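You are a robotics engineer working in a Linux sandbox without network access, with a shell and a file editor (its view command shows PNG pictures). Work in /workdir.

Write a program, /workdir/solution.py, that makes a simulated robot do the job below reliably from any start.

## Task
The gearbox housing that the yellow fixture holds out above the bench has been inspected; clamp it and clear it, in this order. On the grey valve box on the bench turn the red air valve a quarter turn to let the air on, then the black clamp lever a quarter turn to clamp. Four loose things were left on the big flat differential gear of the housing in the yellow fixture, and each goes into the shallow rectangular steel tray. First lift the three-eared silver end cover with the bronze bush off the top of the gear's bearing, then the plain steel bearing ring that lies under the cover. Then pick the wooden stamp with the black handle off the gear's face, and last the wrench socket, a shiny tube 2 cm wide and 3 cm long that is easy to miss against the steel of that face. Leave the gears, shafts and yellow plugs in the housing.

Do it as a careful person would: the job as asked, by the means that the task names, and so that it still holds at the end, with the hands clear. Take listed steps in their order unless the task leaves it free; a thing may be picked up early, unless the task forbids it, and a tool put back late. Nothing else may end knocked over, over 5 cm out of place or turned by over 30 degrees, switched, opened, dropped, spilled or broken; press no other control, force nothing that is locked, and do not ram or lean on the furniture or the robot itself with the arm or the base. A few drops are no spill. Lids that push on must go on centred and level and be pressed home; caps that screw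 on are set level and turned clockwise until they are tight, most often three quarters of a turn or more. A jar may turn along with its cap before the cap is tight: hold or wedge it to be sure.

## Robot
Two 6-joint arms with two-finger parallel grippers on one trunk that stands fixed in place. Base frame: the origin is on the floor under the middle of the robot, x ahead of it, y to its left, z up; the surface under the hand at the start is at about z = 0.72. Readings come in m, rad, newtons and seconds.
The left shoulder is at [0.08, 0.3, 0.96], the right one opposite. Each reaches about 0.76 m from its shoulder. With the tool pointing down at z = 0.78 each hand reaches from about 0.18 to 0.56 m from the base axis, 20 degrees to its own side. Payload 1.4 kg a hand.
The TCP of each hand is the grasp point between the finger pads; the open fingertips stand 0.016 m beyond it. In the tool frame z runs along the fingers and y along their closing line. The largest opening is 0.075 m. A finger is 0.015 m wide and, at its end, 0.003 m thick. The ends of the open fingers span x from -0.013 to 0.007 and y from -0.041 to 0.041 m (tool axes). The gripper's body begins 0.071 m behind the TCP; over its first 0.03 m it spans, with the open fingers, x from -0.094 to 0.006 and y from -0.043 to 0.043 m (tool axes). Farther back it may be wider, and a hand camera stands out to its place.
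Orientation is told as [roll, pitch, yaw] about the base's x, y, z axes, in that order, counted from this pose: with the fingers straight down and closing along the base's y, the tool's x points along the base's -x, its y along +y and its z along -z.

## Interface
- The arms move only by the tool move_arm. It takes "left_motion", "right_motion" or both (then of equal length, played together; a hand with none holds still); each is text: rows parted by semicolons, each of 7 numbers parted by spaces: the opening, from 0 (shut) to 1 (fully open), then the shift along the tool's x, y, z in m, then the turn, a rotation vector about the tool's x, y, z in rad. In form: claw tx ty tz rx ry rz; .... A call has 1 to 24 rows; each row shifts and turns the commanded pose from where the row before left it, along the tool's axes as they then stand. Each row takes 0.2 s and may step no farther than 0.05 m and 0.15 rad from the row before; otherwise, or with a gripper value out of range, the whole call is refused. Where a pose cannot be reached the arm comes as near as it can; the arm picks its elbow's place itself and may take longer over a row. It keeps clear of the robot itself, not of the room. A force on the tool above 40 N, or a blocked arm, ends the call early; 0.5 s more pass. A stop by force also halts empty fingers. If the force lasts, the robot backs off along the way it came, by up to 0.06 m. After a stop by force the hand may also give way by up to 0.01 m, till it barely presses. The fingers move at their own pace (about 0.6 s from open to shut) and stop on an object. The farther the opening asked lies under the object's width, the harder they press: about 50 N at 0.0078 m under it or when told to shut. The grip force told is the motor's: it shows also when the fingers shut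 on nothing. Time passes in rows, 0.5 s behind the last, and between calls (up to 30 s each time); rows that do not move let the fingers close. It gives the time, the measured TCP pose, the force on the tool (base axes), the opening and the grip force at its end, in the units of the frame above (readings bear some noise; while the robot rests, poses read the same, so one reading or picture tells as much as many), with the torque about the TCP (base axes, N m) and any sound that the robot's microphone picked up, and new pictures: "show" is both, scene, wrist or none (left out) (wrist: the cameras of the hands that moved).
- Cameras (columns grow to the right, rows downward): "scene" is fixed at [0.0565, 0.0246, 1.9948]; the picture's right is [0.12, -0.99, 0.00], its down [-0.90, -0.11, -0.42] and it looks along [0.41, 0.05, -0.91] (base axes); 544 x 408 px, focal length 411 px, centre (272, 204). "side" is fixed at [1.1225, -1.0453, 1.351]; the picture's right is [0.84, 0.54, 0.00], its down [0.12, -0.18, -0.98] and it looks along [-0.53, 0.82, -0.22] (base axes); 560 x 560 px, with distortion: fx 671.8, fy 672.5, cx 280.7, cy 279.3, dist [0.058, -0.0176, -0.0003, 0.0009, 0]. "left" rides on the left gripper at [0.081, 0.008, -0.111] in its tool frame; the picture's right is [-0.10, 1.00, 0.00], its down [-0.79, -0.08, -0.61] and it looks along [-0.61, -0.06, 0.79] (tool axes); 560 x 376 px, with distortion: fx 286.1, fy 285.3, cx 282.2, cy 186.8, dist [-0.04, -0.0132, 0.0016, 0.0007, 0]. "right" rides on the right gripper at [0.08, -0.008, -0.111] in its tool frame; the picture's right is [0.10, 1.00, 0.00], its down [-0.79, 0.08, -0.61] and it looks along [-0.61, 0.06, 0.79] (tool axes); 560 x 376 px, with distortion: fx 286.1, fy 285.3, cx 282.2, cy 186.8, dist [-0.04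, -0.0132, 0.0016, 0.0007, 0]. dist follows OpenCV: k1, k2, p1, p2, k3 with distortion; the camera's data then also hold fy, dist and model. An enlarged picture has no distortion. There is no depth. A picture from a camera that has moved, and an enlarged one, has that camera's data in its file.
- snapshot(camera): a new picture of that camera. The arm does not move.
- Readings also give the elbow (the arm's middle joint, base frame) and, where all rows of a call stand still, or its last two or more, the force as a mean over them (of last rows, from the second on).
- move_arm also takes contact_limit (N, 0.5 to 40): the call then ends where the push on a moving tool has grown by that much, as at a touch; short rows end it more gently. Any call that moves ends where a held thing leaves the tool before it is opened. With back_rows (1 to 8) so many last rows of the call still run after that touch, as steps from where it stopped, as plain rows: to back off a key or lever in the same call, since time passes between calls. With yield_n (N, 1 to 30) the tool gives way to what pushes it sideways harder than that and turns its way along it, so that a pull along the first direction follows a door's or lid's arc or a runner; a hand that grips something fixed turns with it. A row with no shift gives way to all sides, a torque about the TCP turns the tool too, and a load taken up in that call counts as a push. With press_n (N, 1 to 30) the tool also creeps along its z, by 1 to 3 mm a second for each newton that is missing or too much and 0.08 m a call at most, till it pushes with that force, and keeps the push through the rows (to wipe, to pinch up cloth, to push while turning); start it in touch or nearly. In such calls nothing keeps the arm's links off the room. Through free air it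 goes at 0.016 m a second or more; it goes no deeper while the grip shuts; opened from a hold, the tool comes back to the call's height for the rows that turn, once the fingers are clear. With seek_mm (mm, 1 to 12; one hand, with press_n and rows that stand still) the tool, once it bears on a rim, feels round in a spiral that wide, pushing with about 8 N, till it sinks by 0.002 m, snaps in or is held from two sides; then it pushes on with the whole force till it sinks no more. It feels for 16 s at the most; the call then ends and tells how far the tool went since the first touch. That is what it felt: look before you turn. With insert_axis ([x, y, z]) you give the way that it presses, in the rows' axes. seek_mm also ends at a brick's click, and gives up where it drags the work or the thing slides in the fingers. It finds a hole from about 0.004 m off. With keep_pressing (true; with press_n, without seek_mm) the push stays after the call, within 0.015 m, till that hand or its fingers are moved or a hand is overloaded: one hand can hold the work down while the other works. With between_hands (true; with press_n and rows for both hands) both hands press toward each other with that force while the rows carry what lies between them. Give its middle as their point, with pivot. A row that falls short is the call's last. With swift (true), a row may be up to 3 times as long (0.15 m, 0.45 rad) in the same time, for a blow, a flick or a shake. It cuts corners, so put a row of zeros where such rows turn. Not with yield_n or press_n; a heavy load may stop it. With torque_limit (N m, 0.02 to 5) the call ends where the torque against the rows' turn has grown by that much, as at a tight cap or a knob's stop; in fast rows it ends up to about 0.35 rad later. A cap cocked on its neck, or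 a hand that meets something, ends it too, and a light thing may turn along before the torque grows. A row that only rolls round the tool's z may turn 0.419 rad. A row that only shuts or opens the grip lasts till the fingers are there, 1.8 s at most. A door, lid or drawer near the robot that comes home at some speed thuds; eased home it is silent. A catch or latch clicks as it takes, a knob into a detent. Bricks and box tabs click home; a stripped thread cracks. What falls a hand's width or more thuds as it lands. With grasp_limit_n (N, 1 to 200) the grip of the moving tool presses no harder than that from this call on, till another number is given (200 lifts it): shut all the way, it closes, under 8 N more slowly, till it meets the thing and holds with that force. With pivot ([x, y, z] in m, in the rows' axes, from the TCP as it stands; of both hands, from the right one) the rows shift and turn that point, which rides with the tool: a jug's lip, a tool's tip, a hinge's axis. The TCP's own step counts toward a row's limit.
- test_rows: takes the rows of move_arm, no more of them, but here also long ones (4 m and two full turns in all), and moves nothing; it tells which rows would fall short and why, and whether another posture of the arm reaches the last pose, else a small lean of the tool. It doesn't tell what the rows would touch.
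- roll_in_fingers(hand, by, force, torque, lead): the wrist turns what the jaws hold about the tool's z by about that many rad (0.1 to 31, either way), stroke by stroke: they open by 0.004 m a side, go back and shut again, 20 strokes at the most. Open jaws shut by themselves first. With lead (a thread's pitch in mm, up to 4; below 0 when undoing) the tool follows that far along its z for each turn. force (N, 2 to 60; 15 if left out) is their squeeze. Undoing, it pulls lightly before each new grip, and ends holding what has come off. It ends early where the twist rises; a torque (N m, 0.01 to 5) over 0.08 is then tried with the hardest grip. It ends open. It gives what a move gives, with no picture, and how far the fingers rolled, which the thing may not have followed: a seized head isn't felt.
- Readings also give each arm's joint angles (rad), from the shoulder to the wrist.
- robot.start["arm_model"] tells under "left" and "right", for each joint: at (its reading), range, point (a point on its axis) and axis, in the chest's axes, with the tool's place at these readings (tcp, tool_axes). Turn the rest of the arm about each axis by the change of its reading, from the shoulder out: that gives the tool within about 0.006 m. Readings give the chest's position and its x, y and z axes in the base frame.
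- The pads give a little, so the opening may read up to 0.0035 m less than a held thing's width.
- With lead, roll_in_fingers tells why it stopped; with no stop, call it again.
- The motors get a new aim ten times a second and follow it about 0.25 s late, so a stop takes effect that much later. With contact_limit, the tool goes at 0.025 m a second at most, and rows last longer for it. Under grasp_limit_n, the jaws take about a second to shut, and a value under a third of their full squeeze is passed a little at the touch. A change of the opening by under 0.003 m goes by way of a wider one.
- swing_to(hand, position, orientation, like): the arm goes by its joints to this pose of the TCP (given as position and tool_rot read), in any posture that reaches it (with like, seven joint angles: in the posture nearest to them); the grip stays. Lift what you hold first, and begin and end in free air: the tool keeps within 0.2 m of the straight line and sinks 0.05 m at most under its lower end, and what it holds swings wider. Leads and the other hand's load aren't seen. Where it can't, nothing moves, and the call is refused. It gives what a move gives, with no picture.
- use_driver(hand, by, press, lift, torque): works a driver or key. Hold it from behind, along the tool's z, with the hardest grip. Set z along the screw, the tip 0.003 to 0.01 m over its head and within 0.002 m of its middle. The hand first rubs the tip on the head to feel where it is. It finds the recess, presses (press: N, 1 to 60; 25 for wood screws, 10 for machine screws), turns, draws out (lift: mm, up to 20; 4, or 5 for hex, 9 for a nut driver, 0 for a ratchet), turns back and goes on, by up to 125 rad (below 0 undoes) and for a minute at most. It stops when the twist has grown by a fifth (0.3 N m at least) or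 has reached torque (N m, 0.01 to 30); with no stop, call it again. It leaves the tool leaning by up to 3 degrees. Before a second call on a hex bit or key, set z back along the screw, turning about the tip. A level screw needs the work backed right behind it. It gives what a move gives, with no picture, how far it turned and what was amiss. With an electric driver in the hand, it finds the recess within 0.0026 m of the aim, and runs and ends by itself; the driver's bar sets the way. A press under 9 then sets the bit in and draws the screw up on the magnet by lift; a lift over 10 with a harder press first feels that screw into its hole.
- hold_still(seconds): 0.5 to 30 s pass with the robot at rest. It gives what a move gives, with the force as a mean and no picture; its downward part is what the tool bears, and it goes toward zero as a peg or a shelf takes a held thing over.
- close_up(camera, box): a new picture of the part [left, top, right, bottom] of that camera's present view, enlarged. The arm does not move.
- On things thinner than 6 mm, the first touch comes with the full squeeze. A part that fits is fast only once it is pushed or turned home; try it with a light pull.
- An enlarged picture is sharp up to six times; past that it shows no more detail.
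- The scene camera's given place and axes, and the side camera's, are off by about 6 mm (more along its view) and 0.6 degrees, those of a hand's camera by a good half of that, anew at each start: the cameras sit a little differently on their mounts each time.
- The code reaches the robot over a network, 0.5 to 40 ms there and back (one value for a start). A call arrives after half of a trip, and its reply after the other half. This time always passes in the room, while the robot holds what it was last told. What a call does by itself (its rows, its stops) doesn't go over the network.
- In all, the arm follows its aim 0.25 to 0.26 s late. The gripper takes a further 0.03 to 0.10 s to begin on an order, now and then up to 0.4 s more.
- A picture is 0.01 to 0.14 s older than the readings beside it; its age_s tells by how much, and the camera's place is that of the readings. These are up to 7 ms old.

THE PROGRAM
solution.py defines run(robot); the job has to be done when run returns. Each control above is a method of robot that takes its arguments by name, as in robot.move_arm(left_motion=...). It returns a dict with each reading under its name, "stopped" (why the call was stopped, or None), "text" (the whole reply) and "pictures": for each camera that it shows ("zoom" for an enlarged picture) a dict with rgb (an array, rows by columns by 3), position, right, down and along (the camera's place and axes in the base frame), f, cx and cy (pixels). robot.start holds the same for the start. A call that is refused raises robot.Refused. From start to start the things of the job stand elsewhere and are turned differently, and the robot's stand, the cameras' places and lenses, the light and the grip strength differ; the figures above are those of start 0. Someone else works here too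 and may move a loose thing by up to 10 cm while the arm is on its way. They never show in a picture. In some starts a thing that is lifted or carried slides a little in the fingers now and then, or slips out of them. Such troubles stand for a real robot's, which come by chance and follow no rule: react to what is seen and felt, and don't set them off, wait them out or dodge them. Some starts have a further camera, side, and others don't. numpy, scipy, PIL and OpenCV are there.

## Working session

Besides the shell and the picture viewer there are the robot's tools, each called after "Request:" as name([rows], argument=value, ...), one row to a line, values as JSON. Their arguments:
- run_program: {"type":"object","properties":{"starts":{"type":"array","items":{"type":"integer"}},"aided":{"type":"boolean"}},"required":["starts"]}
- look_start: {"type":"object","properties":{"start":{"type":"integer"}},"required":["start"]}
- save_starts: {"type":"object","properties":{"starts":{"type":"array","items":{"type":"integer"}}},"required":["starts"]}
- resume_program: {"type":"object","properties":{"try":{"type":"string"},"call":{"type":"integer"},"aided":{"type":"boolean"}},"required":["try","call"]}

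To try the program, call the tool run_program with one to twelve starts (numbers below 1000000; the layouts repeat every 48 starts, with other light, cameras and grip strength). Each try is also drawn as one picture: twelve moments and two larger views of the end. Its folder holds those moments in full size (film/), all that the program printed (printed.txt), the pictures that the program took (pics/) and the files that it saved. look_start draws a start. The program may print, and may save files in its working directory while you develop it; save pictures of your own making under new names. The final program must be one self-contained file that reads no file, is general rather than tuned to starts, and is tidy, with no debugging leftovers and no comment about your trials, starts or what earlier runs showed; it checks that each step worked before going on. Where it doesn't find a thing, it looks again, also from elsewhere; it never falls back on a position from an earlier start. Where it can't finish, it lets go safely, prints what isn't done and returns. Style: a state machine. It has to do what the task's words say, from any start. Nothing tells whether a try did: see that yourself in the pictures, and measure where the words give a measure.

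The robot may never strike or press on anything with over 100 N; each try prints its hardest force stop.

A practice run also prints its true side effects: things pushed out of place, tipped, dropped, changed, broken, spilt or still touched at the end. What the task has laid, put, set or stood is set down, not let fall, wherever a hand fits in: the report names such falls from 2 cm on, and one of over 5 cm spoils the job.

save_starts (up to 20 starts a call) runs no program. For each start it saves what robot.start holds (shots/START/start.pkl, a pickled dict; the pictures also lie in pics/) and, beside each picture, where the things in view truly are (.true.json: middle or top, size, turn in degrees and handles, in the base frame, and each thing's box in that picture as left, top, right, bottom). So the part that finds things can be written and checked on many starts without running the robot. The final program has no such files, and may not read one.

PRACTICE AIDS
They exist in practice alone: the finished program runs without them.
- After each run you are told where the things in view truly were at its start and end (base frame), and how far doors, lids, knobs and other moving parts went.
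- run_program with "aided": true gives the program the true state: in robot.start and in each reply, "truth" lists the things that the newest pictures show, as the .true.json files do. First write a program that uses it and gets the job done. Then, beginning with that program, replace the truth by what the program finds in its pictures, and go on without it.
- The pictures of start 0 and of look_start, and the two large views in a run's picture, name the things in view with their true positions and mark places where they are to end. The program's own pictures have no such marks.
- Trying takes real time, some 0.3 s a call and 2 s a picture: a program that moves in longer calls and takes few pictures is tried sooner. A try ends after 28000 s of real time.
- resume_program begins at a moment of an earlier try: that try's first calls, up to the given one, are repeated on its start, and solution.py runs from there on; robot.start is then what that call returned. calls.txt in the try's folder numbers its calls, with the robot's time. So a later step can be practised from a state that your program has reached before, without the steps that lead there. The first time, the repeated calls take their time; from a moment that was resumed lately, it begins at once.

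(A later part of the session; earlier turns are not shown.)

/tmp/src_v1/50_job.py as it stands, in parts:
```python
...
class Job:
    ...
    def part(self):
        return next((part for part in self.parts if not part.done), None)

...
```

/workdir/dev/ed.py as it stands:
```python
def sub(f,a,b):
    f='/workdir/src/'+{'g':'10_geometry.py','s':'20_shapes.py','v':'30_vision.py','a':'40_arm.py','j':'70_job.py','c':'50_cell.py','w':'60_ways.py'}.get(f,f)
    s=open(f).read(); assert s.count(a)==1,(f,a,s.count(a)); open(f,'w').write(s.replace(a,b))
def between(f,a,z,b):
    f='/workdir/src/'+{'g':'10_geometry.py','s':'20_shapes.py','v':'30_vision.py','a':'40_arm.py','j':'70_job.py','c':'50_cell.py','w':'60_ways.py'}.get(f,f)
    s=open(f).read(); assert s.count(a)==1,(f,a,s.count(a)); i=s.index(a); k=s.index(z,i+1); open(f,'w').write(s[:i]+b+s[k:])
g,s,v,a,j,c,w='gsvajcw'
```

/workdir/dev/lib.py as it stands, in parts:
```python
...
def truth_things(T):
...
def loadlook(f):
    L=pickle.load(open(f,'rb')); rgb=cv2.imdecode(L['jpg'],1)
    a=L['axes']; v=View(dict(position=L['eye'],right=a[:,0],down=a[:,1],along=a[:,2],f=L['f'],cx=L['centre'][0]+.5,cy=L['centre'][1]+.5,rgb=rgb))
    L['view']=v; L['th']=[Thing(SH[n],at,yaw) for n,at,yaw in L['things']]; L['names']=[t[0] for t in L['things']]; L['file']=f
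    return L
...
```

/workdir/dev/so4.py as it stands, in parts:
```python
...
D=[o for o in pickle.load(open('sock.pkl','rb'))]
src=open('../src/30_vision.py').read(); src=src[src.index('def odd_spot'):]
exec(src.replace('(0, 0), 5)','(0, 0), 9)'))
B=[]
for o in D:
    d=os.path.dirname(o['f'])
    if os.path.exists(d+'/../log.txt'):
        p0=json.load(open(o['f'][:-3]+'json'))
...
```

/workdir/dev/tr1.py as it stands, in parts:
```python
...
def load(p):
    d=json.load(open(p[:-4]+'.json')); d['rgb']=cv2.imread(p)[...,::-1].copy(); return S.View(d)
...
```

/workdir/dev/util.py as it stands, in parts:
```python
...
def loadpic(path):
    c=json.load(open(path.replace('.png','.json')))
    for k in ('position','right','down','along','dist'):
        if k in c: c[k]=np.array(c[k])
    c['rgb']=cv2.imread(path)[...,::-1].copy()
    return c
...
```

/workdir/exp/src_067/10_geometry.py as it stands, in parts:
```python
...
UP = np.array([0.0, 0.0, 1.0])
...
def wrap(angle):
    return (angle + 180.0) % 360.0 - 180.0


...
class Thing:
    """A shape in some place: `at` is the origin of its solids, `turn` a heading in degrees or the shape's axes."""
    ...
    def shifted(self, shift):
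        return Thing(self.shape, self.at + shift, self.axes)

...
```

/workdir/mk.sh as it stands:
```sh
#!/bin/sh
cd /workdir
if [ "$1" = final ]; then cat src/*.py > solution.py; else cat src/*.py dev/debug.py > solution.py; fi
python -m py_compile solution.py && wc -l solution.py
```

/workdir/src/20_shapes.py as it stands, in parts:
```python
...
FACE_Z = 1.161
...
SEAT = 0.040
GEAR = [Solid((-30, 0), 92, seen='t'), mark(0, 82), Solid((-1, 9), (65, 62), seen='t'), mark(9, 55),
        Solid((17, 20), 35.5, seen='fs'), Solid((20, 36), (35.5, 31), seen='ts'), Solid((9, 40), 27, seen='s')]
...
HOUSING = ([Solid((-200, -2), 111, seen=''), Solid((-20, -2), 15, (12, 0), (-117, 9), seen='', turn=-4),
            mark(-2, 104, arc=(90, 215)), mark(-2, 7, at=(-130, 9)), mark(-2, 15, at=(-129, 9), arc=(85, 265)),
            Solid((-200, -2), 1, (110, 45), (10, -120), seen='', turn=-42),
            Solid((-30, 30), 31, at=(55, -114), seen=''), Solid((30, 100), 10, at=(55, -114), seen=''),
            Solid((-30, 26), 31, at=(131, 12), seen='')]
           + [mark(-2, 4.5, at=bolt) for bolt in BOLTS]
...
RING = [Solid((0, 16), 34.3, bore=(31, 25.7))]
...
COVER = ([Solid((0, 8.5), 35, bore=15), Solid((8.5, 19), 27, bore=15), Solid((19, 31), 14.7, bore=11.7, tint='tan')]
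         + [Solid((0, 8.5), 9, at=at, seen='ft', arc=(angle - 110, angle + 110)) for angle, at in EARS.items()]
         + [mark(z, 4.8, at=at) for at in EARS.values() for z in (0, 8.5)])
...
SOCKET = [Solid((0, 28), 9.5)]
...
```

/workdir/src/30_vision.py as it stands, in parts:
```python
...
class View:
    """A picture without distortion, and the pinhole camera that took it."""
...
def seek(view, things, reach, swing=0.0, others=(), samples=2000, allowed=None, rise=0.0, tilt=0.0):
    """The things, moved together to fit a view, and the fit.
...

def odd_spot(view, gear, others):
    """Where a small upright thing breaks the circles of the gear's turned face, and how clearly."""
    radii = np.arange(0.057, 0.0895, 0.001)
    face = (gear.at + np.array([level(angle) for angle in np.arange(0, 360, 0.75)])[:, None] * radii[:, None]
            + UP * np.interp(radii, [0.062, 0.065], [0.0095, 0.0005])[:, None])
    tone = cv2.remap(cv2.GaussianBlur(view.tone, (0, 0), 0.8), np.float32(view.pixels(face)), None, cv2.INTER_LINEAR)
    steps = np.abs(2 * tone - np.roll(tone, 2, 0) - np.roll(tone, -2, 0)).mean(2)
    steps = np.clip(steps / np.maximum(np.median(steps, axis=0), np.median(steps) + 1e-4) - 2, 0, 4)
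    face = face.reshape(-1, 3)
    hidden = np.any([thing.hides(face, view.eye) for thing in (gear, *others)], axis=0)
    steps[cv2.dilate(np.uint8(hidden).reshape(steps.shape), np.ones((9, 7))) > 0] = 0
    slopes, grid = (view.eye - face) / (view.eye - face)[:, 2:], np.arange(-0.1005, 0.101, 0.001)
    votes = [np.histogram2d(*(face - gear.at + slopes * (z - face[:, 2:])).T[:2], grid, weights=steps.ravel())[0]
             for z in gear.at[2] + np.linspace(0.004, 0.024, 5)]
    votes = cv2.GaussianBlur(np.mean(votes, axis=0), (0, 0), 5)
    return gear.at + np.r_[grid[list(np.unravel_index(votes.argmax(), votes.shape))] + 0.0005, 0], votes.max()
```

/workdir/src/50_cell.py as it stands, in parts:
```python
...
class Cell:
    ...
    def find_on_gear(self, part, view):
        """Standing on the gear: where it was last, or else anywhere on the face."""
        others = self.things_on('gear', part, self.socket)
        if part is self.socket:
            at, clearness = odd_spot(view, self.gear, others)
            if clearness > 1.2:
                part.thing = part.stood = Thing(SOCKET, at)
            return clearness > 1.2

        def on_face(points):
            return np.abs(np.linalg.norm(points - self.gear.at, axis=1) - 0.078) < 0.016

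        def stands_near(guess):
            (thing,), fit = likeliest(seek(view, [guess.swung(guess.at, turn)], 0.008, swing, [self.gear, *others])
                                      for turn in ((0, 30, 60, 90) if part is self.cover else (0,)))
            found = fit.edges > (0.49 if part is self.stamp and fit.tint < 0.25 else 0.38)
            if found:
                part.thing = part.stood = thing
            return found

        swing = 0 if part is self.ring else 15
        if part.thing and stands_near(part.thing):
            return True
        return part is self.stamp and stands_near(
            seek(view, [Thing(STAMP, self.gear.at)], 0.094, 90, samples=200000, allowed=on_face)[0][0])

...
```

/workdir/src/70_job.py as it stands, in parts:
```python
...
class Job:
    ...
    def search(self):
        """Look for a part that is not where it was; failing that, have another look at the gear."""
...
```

```bash
cd /workdir/dev && export PYTHONPATH=.:$PYTHONPATH && python - <<'E'
from ed import *
sub(v,"(0, 0), 5)\n    return gear.at","(0, 0), 9)\n    return gear.at")
sub(c,"""            if clearness > 1.2:
                part.thing = part.stood = Thing(SOCKET, at)
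            return clearness > 1.2
""","""            if clearness > 0.9:
                part.thing = part.stood = seek(view, [Thing(SOCKET, at)], 0.004, 0, [self.gear, *others])[0][0]
            return clearness > 0.9
""")
E
cat > so5.py <<'E'
from lib import *
import os
from multiprocessing import Pool
D=[o for o in pickle.load(open('sock.pkl','rb')) if o['st'] not in (2023,2038,2003)]
def one(o):
    d=os.path.dirname(o['f']); S,T=load(o['st']%48); th=truth_things(T); first=None; gz=[]
    for f in sorted(glob.glob(d+'/*_zoom.json')):
        p=json.load(open(f)); eye=np.array(p['position']); ax=np.stack([p[k] for k in ('right','down','along')],1)
        ray=ax@np.array([(272-p['cx'])/p['f'],(204-p['cy'])/p['f'],1]); c=eye+ray*(FACE_Z-eye[2])/ray[2]; r=np.linalg.norm(o['gear']-eye)*204/p['f']
        if np.linalg.norm(c-th['gear'].at)<0.15 and 0.165<r<0.175 and first is None: first=f
        if np.linalg.norm(c-th['gear'].at)<0.11 and 0.125<r<0.135: gz.append(f)
    if first is None: return None
    v=View(loadpic(first[:-4]+'png')); at=o['gear']
    things=[Thing(GEAR, at), Thing(RING, at + UP * SEAT), Thing(COVER[:3], at + UP * (SEAT + 0.016))]
    (gear,ring,cover),_=seek(v,things,0.02,samples=4000)
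    (h,),fit=seek(v,[Thing(HOUSING,gear.at,th['gear'].yaw)],0.002,10,[gear],1000)
    (gh,),fit2=seek(v,[Thing(GEAR+HOUSING,gear.at,th['gear'].yaw)],0.004,10,[ring,cover],2000)
    (g2,),fit3=seek(v,[Thing(GEAR,gear.at)],0.004,0,[ring,cover],2000)
    g=Thing(GEAR+HOUSING,gear.at,h.yaw); z=View(loadpic(o['f']))
    a,c=odd_spot(z,g,[]); s=seek(z,[Thing(SOCKET,a)],0.004,0,[g])[0][0]
    z0=View(loadpic(gz[0][:-4]+'png')); off=o['gear']-th['gear'].at
    st=seek(z0,[th['stamp'].shifted(off)],0.008,15,[g])[0][0]; cv=seek(z0,[th['cover'].shifted(off)],0.008,15,[g])[0][0]
    out={}
    for k,G in dict(now=gear,housing=h,both=gh,gear=g2).items():
        out[k]=[(x.at-G.at-(th[n].at-th['gear'].at))[:2]*1000 for n,x in (('socket',s),('stamp',st),('cover',cv))]
    return out,o['st'],fit.edges,fit2.edges,wrap(h.yaw-th['gear'].yaw),wrap(gh.yaw-th['gear'].yaw)
with Pool(2) as p: R=[r for r in p.map(one,D) if r]
print(len(R))
for k in R[0][0]:
    E=np.array([r[0][k] for r in R]); N=np.linalg.norm(E,axis=2)
    print(k,'mean',E.mean(0).round(1).tolist(),'pct',np.percentile(N,[50,90,100],axis=0).T.round(1).tolist())
print(np.percentile([r[2:] for r in R],[0,5,50,95,100],axis=0))
E
python so5.py
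```

```text
57
now mean [[-0.5, 0.6], [-0.6, 0.8], [-0.1, 0.5]] pct [[1.5, 2.6, 5.3], [1.4, 2.0, 3.3], [0.8, 1.6, 2.8]]
housing mean [[0.0, -0.6], [-0.1, -0.5], [0.4, -0.8]] pct [[1.0, 2.7, 4.3], [1.0, 1.8, 2.8], [1.4, 2.5, 4.0]]
both mean [[0.1, -0.2], [-0.0, 0.0], [0.5, -0.3]] pct [[0.9, 2.4, 4.2], [0.9, 1.5, 2.3], [1.0, 2.1, 3.5]]
gear mean [[-0.3, 0.7], [-0.4, 0.8], [0.1, 0.5]] pct [[1.3, 2.7, 4.6], [1.3, 2.0, 2.9], [0.8, 1.8, 2.9]]
[[ 0.4892  0.3507 -0.6419 -0.8055]
 [ 0.5809  0.4072 -0.5028 -0.6784]
 [ 0.7076  0.5212 -0.0947 -0.1774]
 [ 0.7839  0.6059  0.5126  0.4877]
 [ 0.7989  0.6221  0.8399  1.1945]]
```

```bash
cd /workdir/dev && export PYTHONPATH=.:$PYTHONPATH && cat > so6.py <<'E'
from lib import *
import os
from multiprocessing import Pool
D=pickle.load(open('sock.pkl','rb'))
src=open('../src/30_vision.py').read(); src=src[src.index('def odd_spot'):]
exec(src.replace('(0, 0), 9)','(0, 0), 5)').replace('def odd_spot','def old_spot'))
def one(o):
    d=os.path.dirname(o['f']); S,T=load(o['st']%48); th=truth_things(T); p0=json.load(open(o['f'][:-3]+'json'))
    fs=[f[:-4]+'png' for f in sorted(glob.glob(d+'/*_zoom.json')) if json.load(open(f))['cx']==p0['cx'] and json.load(open(f))['f']==p0['f']]
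    out=[]; g=Thing(GEAR+HOUSING,o['gear'],o['yaw']); off=o['gear']-th['gear'].at
    for f,ring in ((fs[1],1),(fs[fs.index(o['f'])-1],0)):
        z=View(loadpic(f)); (st,),fit=seek(z,[th['stamp'].shifted(off)],0.008,15,[g])
        if fit.edges<0.4: continue
        others=[st]+[th['ring'].shifted(off)]*ring
        a,c=odd_spot(z,g,others); s=seek(z,[Thing(SOCKET,a)],0.004,0,[g,*others])[0][0]; a0,c0=old_spot(z,g,others)
        out.append((o['st'],ring,c,np.linalg.norm(s.at-o['socket'])*1000,c0,np.linalg.norm(a0-o['socket'])*1000))
    return out
with Pool(2) as p: R=np.array(sum(p.map(one,D),[]))
print(len(R)); print(np.percentile(R[:,2:],[0,5,50,90,100],axis=0).round(2)); print(R[np.argsort(-R[:,3])[:8]].round(2)); print(R[np.argsort(R[:,2])[:5]].round(2))
# hand views
H=[]
for o in D:
    d=os.path.dirname(os.path.dirname(o['f']))
    if not os.path.exists(d+'/log.txt'): continue
    t=open(d+'/log.txt').read(); m=re.search(r'STATE view_gear socket.*?register gear (\d+)',t,re.S)
    f=d+'/look%03d.pkl'%int(m[1])
    if not os.path.exists(f): continue
    L=loadlook(f); g=L['th'][0]; tr=o['socket']-o['gear']+g.at; v=L['view']
    a,c=odd_spot(v,g,[]); s=seek(v,[Thing(SOCKET,a)],0.004,0,[g])[0][0]; a0,c0=old_spot(v,g,[])
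    H.append((o['st'],c,np.linalg.norm(a-tr)*1000,np.linalg.norm(s.at-tr)*1000,c0,np.linalg.norm(a0-tr)*1000))
print(np.array(H).round(2))
E
python so6.py
```

```text
98
[[ 1.35  0.09  1.97  0.35]
 [ 1.43  0.25  2.11  0.9 ]
 [ 1.72  0.99  2.5   5.54]
 [ 1.87  2.85  2.74  8.13]
 [ 2.16 27.69  3.41 24.65]]
[[7012.      1.      2.16   27.69    3.41   24.65]
 [2023.      0.      1.75   12.75    2.54    7.25]
 [2021.      0.      1.81    4.53    2.64    0.69]
 [2004.      0.      1.76    4.51    2.54    8.01]
 [2004.      1.      1.73    4.42    2.48    8.01]
 [2005.      0.      1.86    4.04    2.57    8.08]
 [2001.      1.      1.64    3.93    2.45    3.77]
 [2005.      1.      1.82    3.89    2.54    8.08]]
[[7027.      1.      1.35    1.9     2.      9.05]
 [2003.      1.      1.37    1.81    2.01    9.03]
 [7027.      0.      1.38    2.82    2.03    9.05]
 [2046.      1.      1.4     1.84    1.97    1.07]
 [7024.      1.      1.41    1.47    2.12    3.16]]
[[7053.      0.56   23.14   13.59    0.89   23.41]
 [7041.      0.63   23.56   12.43    1.04   23.87]
 [7039.      0.71   38.14   28.98    1.09   38.18]
 [7033.      0.61   25.34   19.84    0.93   25.67]
 [7030.      0.67   38.15   26.95    1.02   38.16]
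 [7029.      0.7    37.98   29.56    1.08   37.98]
 [7027.      0.36   33.69   22.26    0.63   56.46]
 [7024.      0.59   24.99   14.35    0.88   23.35]
 [7023.      0.58   28.66   29.64    0.87   38.57]
 [7022.      0.74   38.49   28.99    1.16   38.57]
 [7012.      0.55   34.79   23.84    0.81   33.52]
 [7010.      0.6    22.9    18.42    0.94   23.03]]
```

```bash
cd /workdir && sed -i 's/clearness > 0.9/clearness > 1.0/' src/50_cell.py && ./mk.sh final && diff solution.py dev/final_074.py; cp solution.py dev/final_078.py; awk 'length>120' solution.py | wc -l; ls runs | grep -c "start80"; df -h /workdir | tail -1
```

```text
1786 solution.py
523c523
<     votes = cv2.GaussianBlur(np.mean(votes, axis=0), (0, 0), 9)
---
>     votes = cv2.GaussianBlur(np.mean(votes, axis=0), (0, 0), 5)
1020,1022c1020,1022
<             if clearness > 1.0:
<                 part.thing = part.stood = seek(view, [Thing(SOCKET, at)], 0.004, 0, [self.gear, *others])[0][0]
<             return clearness > 1.0
---
>             if clearness > 1.2:
>                 part.thing = part.stood = Thing(SOCKET, at)
>             return clearness > 1.2
0
0
/dev/vda        252G  7.3G   74G   9% /
```

Request:
run_program(starts=[8018,8022,8026,8030,8034,8038,8042,8046,8050,8054,8058,8062])

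```text
start 8018: the program ran to its end; ended at 465 s after 276 calls; force stops 0; side effects: none; picture: runs/078_start8018/film.png
truly, at the start (base frame, m): red air valve middle [0.63, -0.146, 0.794], turned to 0.0 degrees (shut 0.0, open 90.0); black clamp lever middle [0.646, -0.255, 0.794], turned to 90.0 degrees (shut 0.0, open 90.0); bearing end cover middle [0.68, 0.246, 1.227], turned -90.0 degrees; steel drip tray middle [0.371, -0.115, 0.732], turned 87.0 degrees; bearing outer ring middle [0.677, 0.249, 1.209], turned -90.0 degrees; inspection stamp middle [0.608, 0.208, 1.195], turned -59.0 degrees; socket middle [0.615, 0.29, 1.175], turned -90.0 degrees; taper roller bearing middle [0.61, 0.31, 0.735], turned -90.0 degrees; taper roller bearing middle [0.61, 0.23, 0.735], turned -60.0 degrees; taper roller bearing middle [0.61, 0.15, 0.735], turned -30.0 degrees; blue parts tray middle [0.66, 0.19, 0.729], turned -90.0 degrees; taper roller bearing middle [0.61, 0.07, 0.735], turned 0.0 degrees; differential gear middle [0.677, 0.249, 1.111], turned -39.0 degrees; plugs drawer middle [0.436, -0.07, 0.597], slid to 0.0 (shut 0.0, open 0.36); bolts drawer middle [0.436, -0.57, 0.597], slid to 0.0 (shut 0.0, open 0.36); short-pinion output shaft middle [0.732, 0.135, 1.082], turned -22.0 degrees
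truly, at the end (base frame, m): red air valve middle [0.646, -0.13, 0.794], turned to 90.0 degrees (shut 0.0, open 90.0); black clamp lever middle [0.63, -0.271, 0.794], turned to -0.0 degrees (shut 0.0, open 90.0); bearing end cover middle [0.407, -0.135, 0.734], turned -132.0 degrees; steel drip tray middle [0.371, -0.115, 0.732], turned 87.0 degrees; bearing outer ring middle [0.32, -0.09, 0.732], turned -171.0 degrees; inspection stamp middle [0.302, -0.154, 0.758], turned -95.0 degrees; socket middle [0.44, -0.057, 0.738], turned -175.0 degrees; differential gear middle [0.677, 0.249, 1.111], turned -39.0 degrees; taper roller bearing middle [0.61, 0.31, 0.735], turned -90.0 degrees; taper roller bearing middle [0.61, 0.23, 0.735], turned -60.0 degrees; taper roller bearing middle [0.61, 0.15, 0.735], turned -30.0 degrees; short-pinion output shaft middle [0.732, 0.135, 1.082], turned -22.0 degrees; blue parts tray middle [0.66, 0.19, 0.729], turned -90.0 degrees; taper roller bearing middle [0.61, 0.07, 0.735], turned 0.0 degrees; gearbox housing middle [0.756, 0.218, 1.061], turned -39.0 degrees; wide-gear output shaft middle [0.808, 0.261, 1.079], turned -5.0 degrees
truly, parts that move: red air valve turns from 0 (shut) to 90 (open) degrees: 0 at the start, 0 to 90 on the way, 90 at the end; black clamp lever turns from 0 (shut) to 90 (open) degrees: 90 at the start, -0 to 90 on the way, -0 at the end; plugs drawer slides from 0 (shut) to 360 (open) mm: 0 at the start, 0 to 0 on the way, 0 at the end; bolts drawer slides from 0 (shut) to 360 (open) mm: 0 at the start, 0 to 0 on the way, 0 at the end; gauge plunger slides from 0 (shut) to 37 (open) mm: -0 at the start, -0 to -0 on the way, -0 at the end; gauge lifting lever turns from 0 (shut) to 60 (open)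 degrees: -0 at the start, -0 to -0 on the way, -0 at the end; bronze bush slides from 0 (shut) to 11 (open) mm: 0 at the start, 0 to 0 on the way, 0 at the end; yellow clamp jaw slides from -3 (shut) to 40 (open) mm: 0.7 at the start, 0.7 to 0.7 on the way, 0.7 at the end
All done.

start 8022: the program ran to its end; ended at 424 s after 262 calls; force stops 0; side effects: none; picture: runs/078_start8022/film.png
truly, at the start (base frame, m): red air valve middle [0.58, -0.146, 0.794], turned to 0.0 degrees (shut 0.0, open 90.0); black clamp lever middle [0.596, -0.255, 0.794], turned to 90.0 degrees (shut 0.0, open 90.0); bearing end cover middle [0.63, 0.246, 1.227], turned -90.0 degrees; steel drip tray middle [0.414, -0.189, 0.732], turned 174.0 degrees; bearing outer ring middle [0.627, 0.249, 1.209], turned -90.0 degrees; inspection stamp middle [0.558, 0.208, 1.195], turned -59.0 degrees; socket middle [0.565, 0.29, 1.175], turned -90.0 degrees; taper roller bearing middle [0.56, 0.31, 0.735], turned -90.0 degrees; taper roller bearing middle [0.56, 0.23, 0.735], turned -60.0 degrees; taper roller bearing middle [0.56, 0.15, 0.735], turned -30.0 degrees; blue parts tray middle [0.61, 0.19, 0.729], turned -90.0 degrees; plugs drawer middle [0.386, -0.07, 0.597], slid to 0.0 (shut 0.0, open 0.36); taper roller bearing middle [0.56, 0.07, 0.735], turned 0.0 degrees; differential gear middle [0.627, 0.249, 1.111], turned -39.0 degrees; gauge plunger middle [0.64, -0.63, 0.801], slid to -0.0 (shut 0.0, open 0.037)
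truly, at the end (base frame, m): red air valve middle [0.596, -0.13, 0.794], turned to 90.0 degrees (shut 0.0, open 90.0); black clamp lever middle [0.58, -0.271, 0.794], turned to -0.0 degrees (shut 0.0, open 90.0); bearing end cover middle [0.422, -0.236, 0.734], turned -124.0 degrees; steel drip tray middle [0.414, -0.189, 0.732], turned 174.0 degrees; bearing outer ring middle [0.388, -0.144, 0.732], turned -93.0 degrees; inspection stamp middle [0.465, -0.137, 0.758], turned -101.0 degrees; socket middle [0.349, -0.208, 0.738], turned -111.0 degrees; differential gear middle [0.627, 0.249, 1.111], turned -39.0 degrees; taper roller bearing middle [0.56, 0.31, 0.735], turned -90.0 degrees; taper roller bearing middle [0.56, 0.23, 0.735], turned -60.0 degrees; taper roller bearing middle [0.56, 0.15, 0.735], turned -30.0 degrees; short-pinion output shaft middle [0.682, 0.135, 1.082], turned -22.0 degrees; blue parts tray middle [0.61, 0.19, 0.729], turned -90.0 degrees; taper roller bearing middle [0.56, 0.07, 0.735], turned 0.0 degrees; gearbox housing middle [0.706, 0.218, 1.061], turned -39.0 degrees; bolts drawer middle [0.386, -0.57, 0.597], slid to 0.0 (shut 0.0, open 0.36)
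truly, parts that move: red air valve turns from 0 (shut) to 90 (open) degrees: 0 at the start, 0 to 90 on the way, 90 at the end; black clamp lever turns from 0 (shut) to 90 (open) degrees: 90 at the start, -0 to 90 on the way, -0 at the end; plugs drawer slides from 0 (shut) to 360 (open) mm: 0 at the start, 0 to 0 on the way, 0 at the end; gauge plunger slides from 0 (shut) to 37 (open) mm: -0 at the start, -0 to -0 on the way, -0 at the end; bronze bush slides from 0 (shut) to 11 (open) mm: 0 at the start, 0 to 0 on the way, 0 at the end; yellow clamp jaw slides from -3 (shut) to 40 (open) mm: 0.7 at the start, 0.7 to 0.7 on the way, 0.7 at the end; gauge power key slides from 0 (shut) to 2 (open) mm: -0 at the start, -0 to -0 on the way, -0 at the end; gauge lifting lever turns from 0 (shut) to 60 (open) degrees: -0 at the start, -0 to -0 on the way, -0 at the end
All done.

start 8026: the program ran to its end; ended at 418 s after 250 calls; force stops 0; side effects: none; picture: runs/078_start8026/film.png
truly, at the start (base frame, m): red air valve middle [0.58, -0.146, 0.794], turned to 0.0 degrees (shut 0.0, open 90.0); black clamp lever middle [0.596, -0.255, 0.794], turned to 90.0 degrees (shut 0.0, open 90.0); bearing end cover middle [0.63, 0.246, 1.227], turned -90.0 degrees; steel drip tray middle [0.394, -0.217, 0.732], turned 16.0 degrees; bearing outer ring middle [0.627, 0.249, 1.209], turned -90.0 degrees; inspection stamp middle [0.558, 0.208, 1.195], turned -59.0 degrees; socket middle [0.565, 0.29, 1.175], turned -90.0 degrees; taper roller bearing middle [0.56, 0.31, 0.735], turned -90.0 degrees; taper roller bearing middle [0.56, 0.23, 0.735], turned -60.0 degrees; taper roller bearing middle [0.56, 0.15, 0.735], turned -30.0 degrees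; blue parts tray middle [0.61, 0.19, 0.729], turned -90.0 degrees; plugs drawer middle [0.386, -0.07, 0.597], slid to 0.0 (shut 0.0, open 0.36); taper roller bearing middle [0.56, 0.07, 0.735], turned 0.0 degrees; bolts drawer middle [0.386, -0.57, 0.597], slid to 0.0 (shut 0.0, open 0.36); differential gear middle [0.627, 0.249, 1.111], turned -39.0 degrees; gauge plunger middle [0.64, -0.63, 0.801], slid to -0.0 (shut 0.0, open 0.037)
truly, at the end (base frame, m): red air valve middle [0.596, -0.13, 0.794], turned to 90.0 degrees (shut 0.0, open 90.0); black clamp lever middle [0.58, -0.271, 0.794], turned to -0.0 degrees (shut 0.0, open 90.0); bearing end cover middle [0.42, -0.243, 0.734], turned -142.0 degrees; steel drip tray middle [0.394, -0.217, 0.732], turned 16.0 degrees; bearing outer ring middle [0.35, -0.184, 0.732], turned -132.0 degrees; inspection stamp middle [0.42, -0.151, 0.758], turned -103.0 degrees; socket middle [0.377, -0.301, 0.738], turned -133.0 degrees; differential gear middle [0.627, 0.249, 1.111], turned -39.0 degrees; taper roller bearing middle [0.56, 0.23, 0.735], turned -60.0 degrees; taper roller bearing middle [0.56, 0.15, 0.735], turned -30.0 degrees; short-pinion output shaft middle [0.682, 0.135, 1.082], turned -22.0 degrees; blue parts tray middle [0.61, 0.19, 0.729], turned -90.0 degrees; taper roller bearing middle [0.56, 0.07, 0.735], turned 0.0 degrees; gearbox housing middle [0.706, 0.218, 1.061], turned -39.0 degrees; wide-gear output shaft middle [0.758, 0.261, 1.079], turned -5.0 degrees; bolts drawer middle [0.386, -0.57, 0.597], slid to 0.0 (shut 0.0, open 0.36)
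truly, parts that move: red air valve turns from 0 (shut) to 90 (open) degrees: 0 at the start, 0 to 90 on the way, 90 at the end; black clamp lever turns from 0 (shut) to 90 (open) degrees: 90 at the start, -0 to 90 on the way, -0 at the end; plugs drawer slides from 0 (shut) to 360 (open) mm: 0 at the start, 0 to 0 on the way, 0 at the end; bolts drawer slides from 0 (shut) to 360 (open) mm: 0 at the start, 0 to 0 on the way, 0 at the end; gauge plunger slides from 0 (shut) to 37 (open) mm: -0 at the start, -0 to -0 on the way, -0 at the end; bronze bush slides from 0 (shut) to 11 (open) mm: 0 at the start, 0 to 0 on the way, 0 at the end; yellow clamp jaw slides from -3 (shut) to 40 (open) mm: 0.7 at the start, 0.7 to 0.7 on the way, 0.7 at the end; gauge lifting lever turns from 0 (shut) to 60 (open) degrees: -0 at the start, -0 to -0 on the way, -0 at the end
All done.

start 8030: the program ran to its end; ended at 443 s after 265 calls; force stops 0; side effects: none; picture: runs/078_start8030/film.png
truly, at the start (base frame, m): red air valve middle [0.63, -0.146, 0.794], turned to 0.0 degrees (shut 0.0, open 90.0); black clamp lever middle [0.646, -0.255, 0.794], turned to 90.0 degrees (shut 0.0, open 90.0); bearing end cover middle [0.68, 0.246, 1.227], turned -90.0 degrees; steel drip tray middle [0.384, -0.053, 0.732], turned -93.0 degrees; bearing outer ring middle [0.677, 0.249, 1.209], turned -90.0 degrees; inspection stamp middle [0.608, 0.208, 1.195], turned -59.0 degrees; socket middle [0.615, 0.29, 1.175], turned -90.0 degrees; taper roller bearing middle [0.61, 0.31, 0.735], turned -90.0 degrees; taper roller bearing middle [0.61, 0.23, 0.735], turned -60.0 degrees; taper roller bearing middle [0.61, 0.15, 0.735], turned -30.0 degrees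; blue parts tray middle [0.66, 0.19, 0.729], turned -90.0 degrees; taper roller bearing middle [0.61, 0.07, 0.735], turned 0.0 degrees; plugs drawer middle [0.436, -0.07, 0.597], slid to 0.0 (shut 0.0, open 0.36); differential gear middle [0.677, 0.249, 1.111], turned -39.0 degrees; short-pinion output shaft middle [0.732, 0.135, 1.082], turned -22.0 degrees
truly, at the end (base frame, m): red air valve middle [0.646, -0.13, 0.794], turned to 90.0 degrees (shut 0.0, open 90.0); black clamp lever middle [0.63, -0.271, 0.794], turned to -0.0 degrees (shut 0.0, open 90.0); bearing end cover middle [0.429, -0.065, 0.734], turned -122.0 degrees; steel drip tray middle [0.384, -0.053, 0.732], turned -93.0 degrees; bearing outer ring middle [0.344, -0.024, 0.732], turned -136.0 degrees; inspection stamp middle [0.32, -0.088, 0.758], turned -89.0 degrees; socket middle [0.443, 0.005, 0.738], turned -179.0 degrees; differential gear middle [0.677, 0.249, 1.111], turned -39.0 degrees; taper roller bearing middle [0.61, 0.31, 0.735], turned -90.0 degrees; taper roller bearing middle [0.61, 0.23, 0.735], turned -60.0 degrees; taper roller bearing middle [0.61, 0.15, 0.735], turned -30.0 degrees; short-pinion output shaft middle [0.732, 0.135, 1.082], turned -22.0 degrees; blue parts tray middle [0.66, 0.19, 0.729], turned -90.0 degrees; taper roller bearing middle [0.61, 0.07, 0.735], turned 0.0 degrees; gearbox housing middle [0.756, 0.218, 1.061], turned -39.0 degrees; wide-gear output shaft middle [0.808, 0.261, 1.079], turned -5.0 degrees
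truly, parts that move: red air valve turns from 0 (shut) to 90 (open) degrees: 0 at the start, 0 to 90 on the way, 90 at the end; black clamp lever turns from 0 (shut) to 90 (open) degrees: 90 at the start, -0 to 90 on the way, -0 at the end; plugs drawer slides from 0 (shut) to 360 (open) mm: 0 at the start, 0 to 0 on the way, 0 at the end; bronze bush slides from 0 (shut) to 11 (open) mm: 0 at the start, 0 to 0 on the way, 0 at the end; bolts drawer slides from 0 (shut) to 360 (open) mm: 0 at the start, 0 to 0 on the way, 0 at the end; yellow clamp jaw slides from -3 (shut) to 40 (open) mm: 0.7 at the start, 0.7 to 0.7 on the way, 0.7 at the end
All done.

start 8034: the program ran to its end; ended at 416 s after 262 calls; force stops 0; side effects: none; picture: runs/078_start8034/film.png
truly, at the start (base frame, m): red air valve middle [0.58, -0.146, 0.794], turned to 0.0 degrees (shut 0.0, open 90.0); black clamp lever middle [0.596, -0.255, 0.794], turned to 90.0 degrees (shut 0.0, open 90.0); bearing end cover middle [0.63, 0.246, 1.227], turned -90.0 degrees; steel drip tray middle [0.345, -0.179, 0.732], turned 107.0 degrees; bearing outer ring middle [0.627, 0.249, 1.209], turned -90.0 degrees; inspection stamp middle [0.558, 0.208, 1.195], turned -59.0 degrees; socket middle [0.565, 0.29, 1.175], turned -90.0 degrees; taper roller bearing middle [0.56, 0.31, 0.735], turned -90.0 degrees; taper roller bearing middle [0.56, 0.23, 0.735], turned -60.0 degrees; taper roller bearing middle [0.56, 0.15, 0.735], turned -30.0 degrees; blue parts tray middle [0.61, 0.19, 0.729], turned -90.0 degrees; plugs drawer middle [0.386, -0.07, 0.597], slid to 0.0 (shut 0.0, open 0.36); taper roller bearing middle [0.56, 0.07, 0.735], turned 0.0 degrees; differential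 gear middle [0.627, 0.249, 1.111], turned -39.0 degrees; gauge plunger middle [0.64, -0.63, 0.801], slid to -0.0 (shut 0.0, open 0.037)
truly, at the end (base frame, m): red air valve middle [0.596, -0.13, 0.794], turned to 90.0 degrees (shut 0.0, open 90.0); black clamp lever middle [0.58, -0.271, 0.794], turned to -0.0 degrees (shut 0.0, open 90.0); bearing end cover middle [0.388, -0.183, 0.734], turned -149.0 degrees; steel drip tray middle [0.345, -0.179, 0.732], turned 107.0 degrees; bearing outer ring middle [0.289, -0.173, 0.732], turned -133.0 degrees; inspection stamp middle [0.299, -0.246, 0.758], turned -123.0 degrees; socket middle [0.387, -0.103, 0.738], turned -120.0 degrees; differential gear middle [0.627, 0.249, 1.111], turned -39.0 degrees; taper roller bearing middle [0.56, 0.31, 0.735], turned -90.0 degrees; taper roller bearing middle [0.56, 0.23, 0.735], turned -60.0 degrees; taper roller bearing middle [0.56, 0.15, 0.735], turned -30.0 degrees; short-pinion output shaft middle [0.682, 0.135, 1.082], turned -22.0 degrees; blue parts tray middle [0.61, 0.19, 0.729], turned -90.0 degrees; taper roller bearing middle [0.56, 0.07, 0.735], turned 0.0 degrees; gearbox housing middle [0.706, 0.218, 1.061], turned -39.0 degrees; bolts drawer middle [0.386, -0.57, 0.597], slid to 0.0 (shut 0.0, open 0.36)
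truly, parts that move: red air valve turns from 0 (shut) to 90 (open) degrees: 0 at the start, 0 to 90 on the way, 90 at the end; black clamp lever turns from 0 (shut) to 90 (open) degrees: 90 at the start, -0 to 90 on the way, -0 at the end; plugs drawer slides from 0 (shut) to 360 (open) mm: 0 at the start, 0 to 0 on the way, 0 at the end; gauge plunger slides from 0 (shut) to 37 (open) mm: -0 at the start, -0 to -0 on the way, -0 at the end; gauge lifting lever turns from 0 (shut) to 60 (open) degrees: -0 at the start, -0 to -0 on the way, -0 at the end; bronze bush slides from 0 (shut) to 11 (open) mm: 0 at the start, 0 to 0 on the way, 0 at the end; bolts drawer slides from 0 (shut) to 360 (open) mm: 0 at the start, 0 to 0 on the way, 0 at the end; yellow clamp jaw slides from -3 (shut) to 40 (open) mm: 0.7 at the start, 0.7 to 0.7 on the way, 0.7 at the end
All done.

start 8038: the program ran to its end; ended at 504 s after 299 calls; force stops 0; side effects: none; picture: runs/078_start8038/film.png
truly, at the start (base frame, m): red air valve middle [0.63, -0.146, 0.794], turned to 0.0 degrees (shut 0.0, open 90.0); black clamp lever middle [0.646, -0.255, 0.794], turned to 90.0 degrees (shut 0.0, open 90.0); bearing end cover middle [0.68, 0.246, 1.227], turned -90.0 degrees; steel drip tray middle [0.427, -0.175, 0.732], turned 147.0 degrees; bearing outer ring middle [0.677, 0.249, 1.209], turned -90.0 degrees; inspection stamp middle [0.608, 0.208, 1.195], turned -59.0 degrees; socket middle [0.615, 0.29, 1.175], turned -90.0 degrees; taper roller bearing middle [0.61, 0.31, 0.735], turned -90.0 degrees; taper roller bearing middle [0.61, 0.23, 0.735], turned -60.0 degrees; taper roller bearing middle [0.61, 0.15, 0.735], turned -30.0 degrees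; blue parts tray middle [0.66, 0.19, 0.729], turned -90.0 degrees; taper roller bearing middle [0.61, 0.07, 0.735], turned 0.0 degrees; differential gear middle [0.677, 0.249, 1.111], turned -39.0 degrees; plugs drawer middle [0.436, -0.07, 0.597], slid to 0.0 (shut 0.0, open 0.36); bolts drawer middle [0.436, -0.57, 0.597], slid to 0.0 (shut 0.0, open 0.36); short-pinion output shaft middle [0.732, 0.135, 1.082], turned -22.0 degrees
truly, at the end (base frame, m): red air valve middle [0.646, -0.13, 0.794], turned to 90.0 degrees (shut 0.0, open 90.0); black clamp lever middle [0.63, -0.271, 0.794], turned to -0.0 degrees (shut 0.0, open 90.0); bearing end cover middle [0.423, -0.225, 0.734], turned -129.0 degrees; steel drip tray middle [0.427, -0.175, 0.732], turned 147.0 degrees; bearing outer ring middle [0.429, -0.12, 0.732], turned -83.0 degrees; inspection stamp middle [0.494, -0.152, 0.758], turned -93.0 degrees; socket middle [0.357, -0.207, 0.738], turned -113.0 degrees; differential gear middle [0.677, 0.249, 1.111], turned -39.0 degrees; taper roller bearing middle [0.61, 0.23, 0.735], turned -60.0 degrees; taper roller bearing middle [0.61, 0.31, 0.735], turned -90.0 degrees; taper roller bearing middle [0.61, 0.15, 0.735], turned -30.0 degrees; blue parts tray middle [0.66, 0.19, 0.729], turned -90.0 degrees; short-pinion output shaft middle [0.732, 0.135, 1.082], turned -22.0 degrees; taper roller bearing middle [0.61, 0.07, 0.735], turned 0.0 degrees; bronze bush middle [0.423, -0.225, 0.745], slid to 0.0 (shut 0.0, open 0.011); gearbox housing middle [0.756, 0.218, 1.061], turned -39.0 degrees
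truly, parts that move: red air valve turns from 0 (shut) to 90 (open) degrees: 0 at the start, 0 to 90 on the way, 90 at the end; black clamp lever turns from 0 (shut) to 90 (open) degrees: 90 at the start, -0 to 90 on the way, -0 at the end; plugs drawer slides from 0 (shut) to 360 (open) mm: 0 at the start, 0 to 0 on the way, 0 at the end; bolts drawer slides from 0 (shut) to 360 (open) mm: 0 at the start, 0 to 0 on the way, 0 at the end; gauge plunger slides from 0 (shut) to 37 (open) mm: -0 at the start, -0 to -0 on the way, -0 at the end; bronze bush slides from 0 (shut) to 11 (open) mm: 0 at the start, 0 to 0 on the way, 0 at the end; yellow clamp jaw slides from -3 (shut) to 40 (open) mm: 0.7 at the start, 0.7 to 0.7 on the way, 0.7 at the end; gauge power key slides from 0 (shut) to 2 (open) mm: -0 at the start, -0 to -0 on the way, -0 at the end
Setback: the fingers did not get the bearing ring.
All done.

start 8042: the program ran to its end; ended at 415 s after 253 calls; force stops 0; side effects: none; picture: runs/078_start8042/film.png
truly, at the start (base frame, m): red air valve middle [0.58, -0.146, 0.794], turned to 0.0 degrees (shut 0.0, open 90.0); black clamp lever middle [0.596, -0.255, 0.794], turned to 90.0 degrees (shut 0.0, open 90.0); bearing end cover middle [0.63, 0.246, 1.227], turned -90.0 degrees; steel drip tray middle [0.352, -0.095, 0.732], turned -121.0 degrees; bearing outer ring middle [0.627, 0.249, 1.209], turned -90.0 degrees; inspection stamp middle [0.558, 0.208, 1.195], turned -59.0 degrees; socket middle [0.565, 0.29, 1.175], turned -90.0 degrees; taper roller bearing middle [0.56, 0.31, 0.735], turned -90.0 degrees; taper roller bearing middle [0.56, 0.23, 0.735], turned -60.0 degrees; taper roller bearing middle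 [0.56, 0.15, 0.735], turned -30.0 degrees; blue parts tray middle [0.61, 0.19, 0.729], turned -90.0 degrees; plugs drawer middle [0.386, -0.07, 0.597], slid to 0.0 (shut 0.0, open 0.36); taper roller bearing middle [0.56, 0.07, 0.735], turned 0.0 degrees; bolts drawer middle [0.386, -0.57, 0.597], slid to 0.0 (shut 0.0, open 0.36); differential gear middle [0.627, 0.249, 1.111], turned -39.0 degrees; gauge plunger middle [0.64, -0.63, 0.801], slid to -0.0 (shut 0.0, open 0.037)
truly, at the end (base frame, m): red air valve middle [0.596, -0.13, 0.794], turned to 90.0 degrees (shut 0.0, open 90.0); black clamp lever middle [0.58, -0.271, 0.794], turned to -0.0 degrees (shut 0.0, open 90.0); bearing end cover middle [0.378, -0.135, 0.734], turned -138.0 degrees; steel drip tray middle [0.352, -0.095, 0.732], turned -121.0 degrees; bearing outer ring middle [0.335, -0.052, 0.732], turned -157.0 degrees; inspection stamp middle [0.285, -0.106, 0.758], turned -131.0 degrees; socket middle [0.438, -0.083, 0.738], turned -171.0 degrees; differential gear middle [0.627, 0.249, 1.111], turned -39.0 degrees; taper roller bearing middle [0.56, 0.31, 0.735], turned -90.0 degrees; taper roller bearing middle [0.56, 0.23, 0.735], turned -60.0 degrees; taper roller bearing middle [0.56, 0.15, 0.735], turned -30.0 degrees; short-pinion output shaft middle [0.682, 0.135, 1.082], turned -22.0 degrees; blue parts tray middle [0.61, 0.19, 0.729], turned -90.0 degrees; taper roller bearing middle [0.56, 0.07, 0.735], turned 0.0 degrees; gearbox housing middle [0.706, 0.218, 1.061], turned -39.0 degrees; wide-gear output shaft middle [0.758, 0.261, 1.079], turned -5.0 degrees
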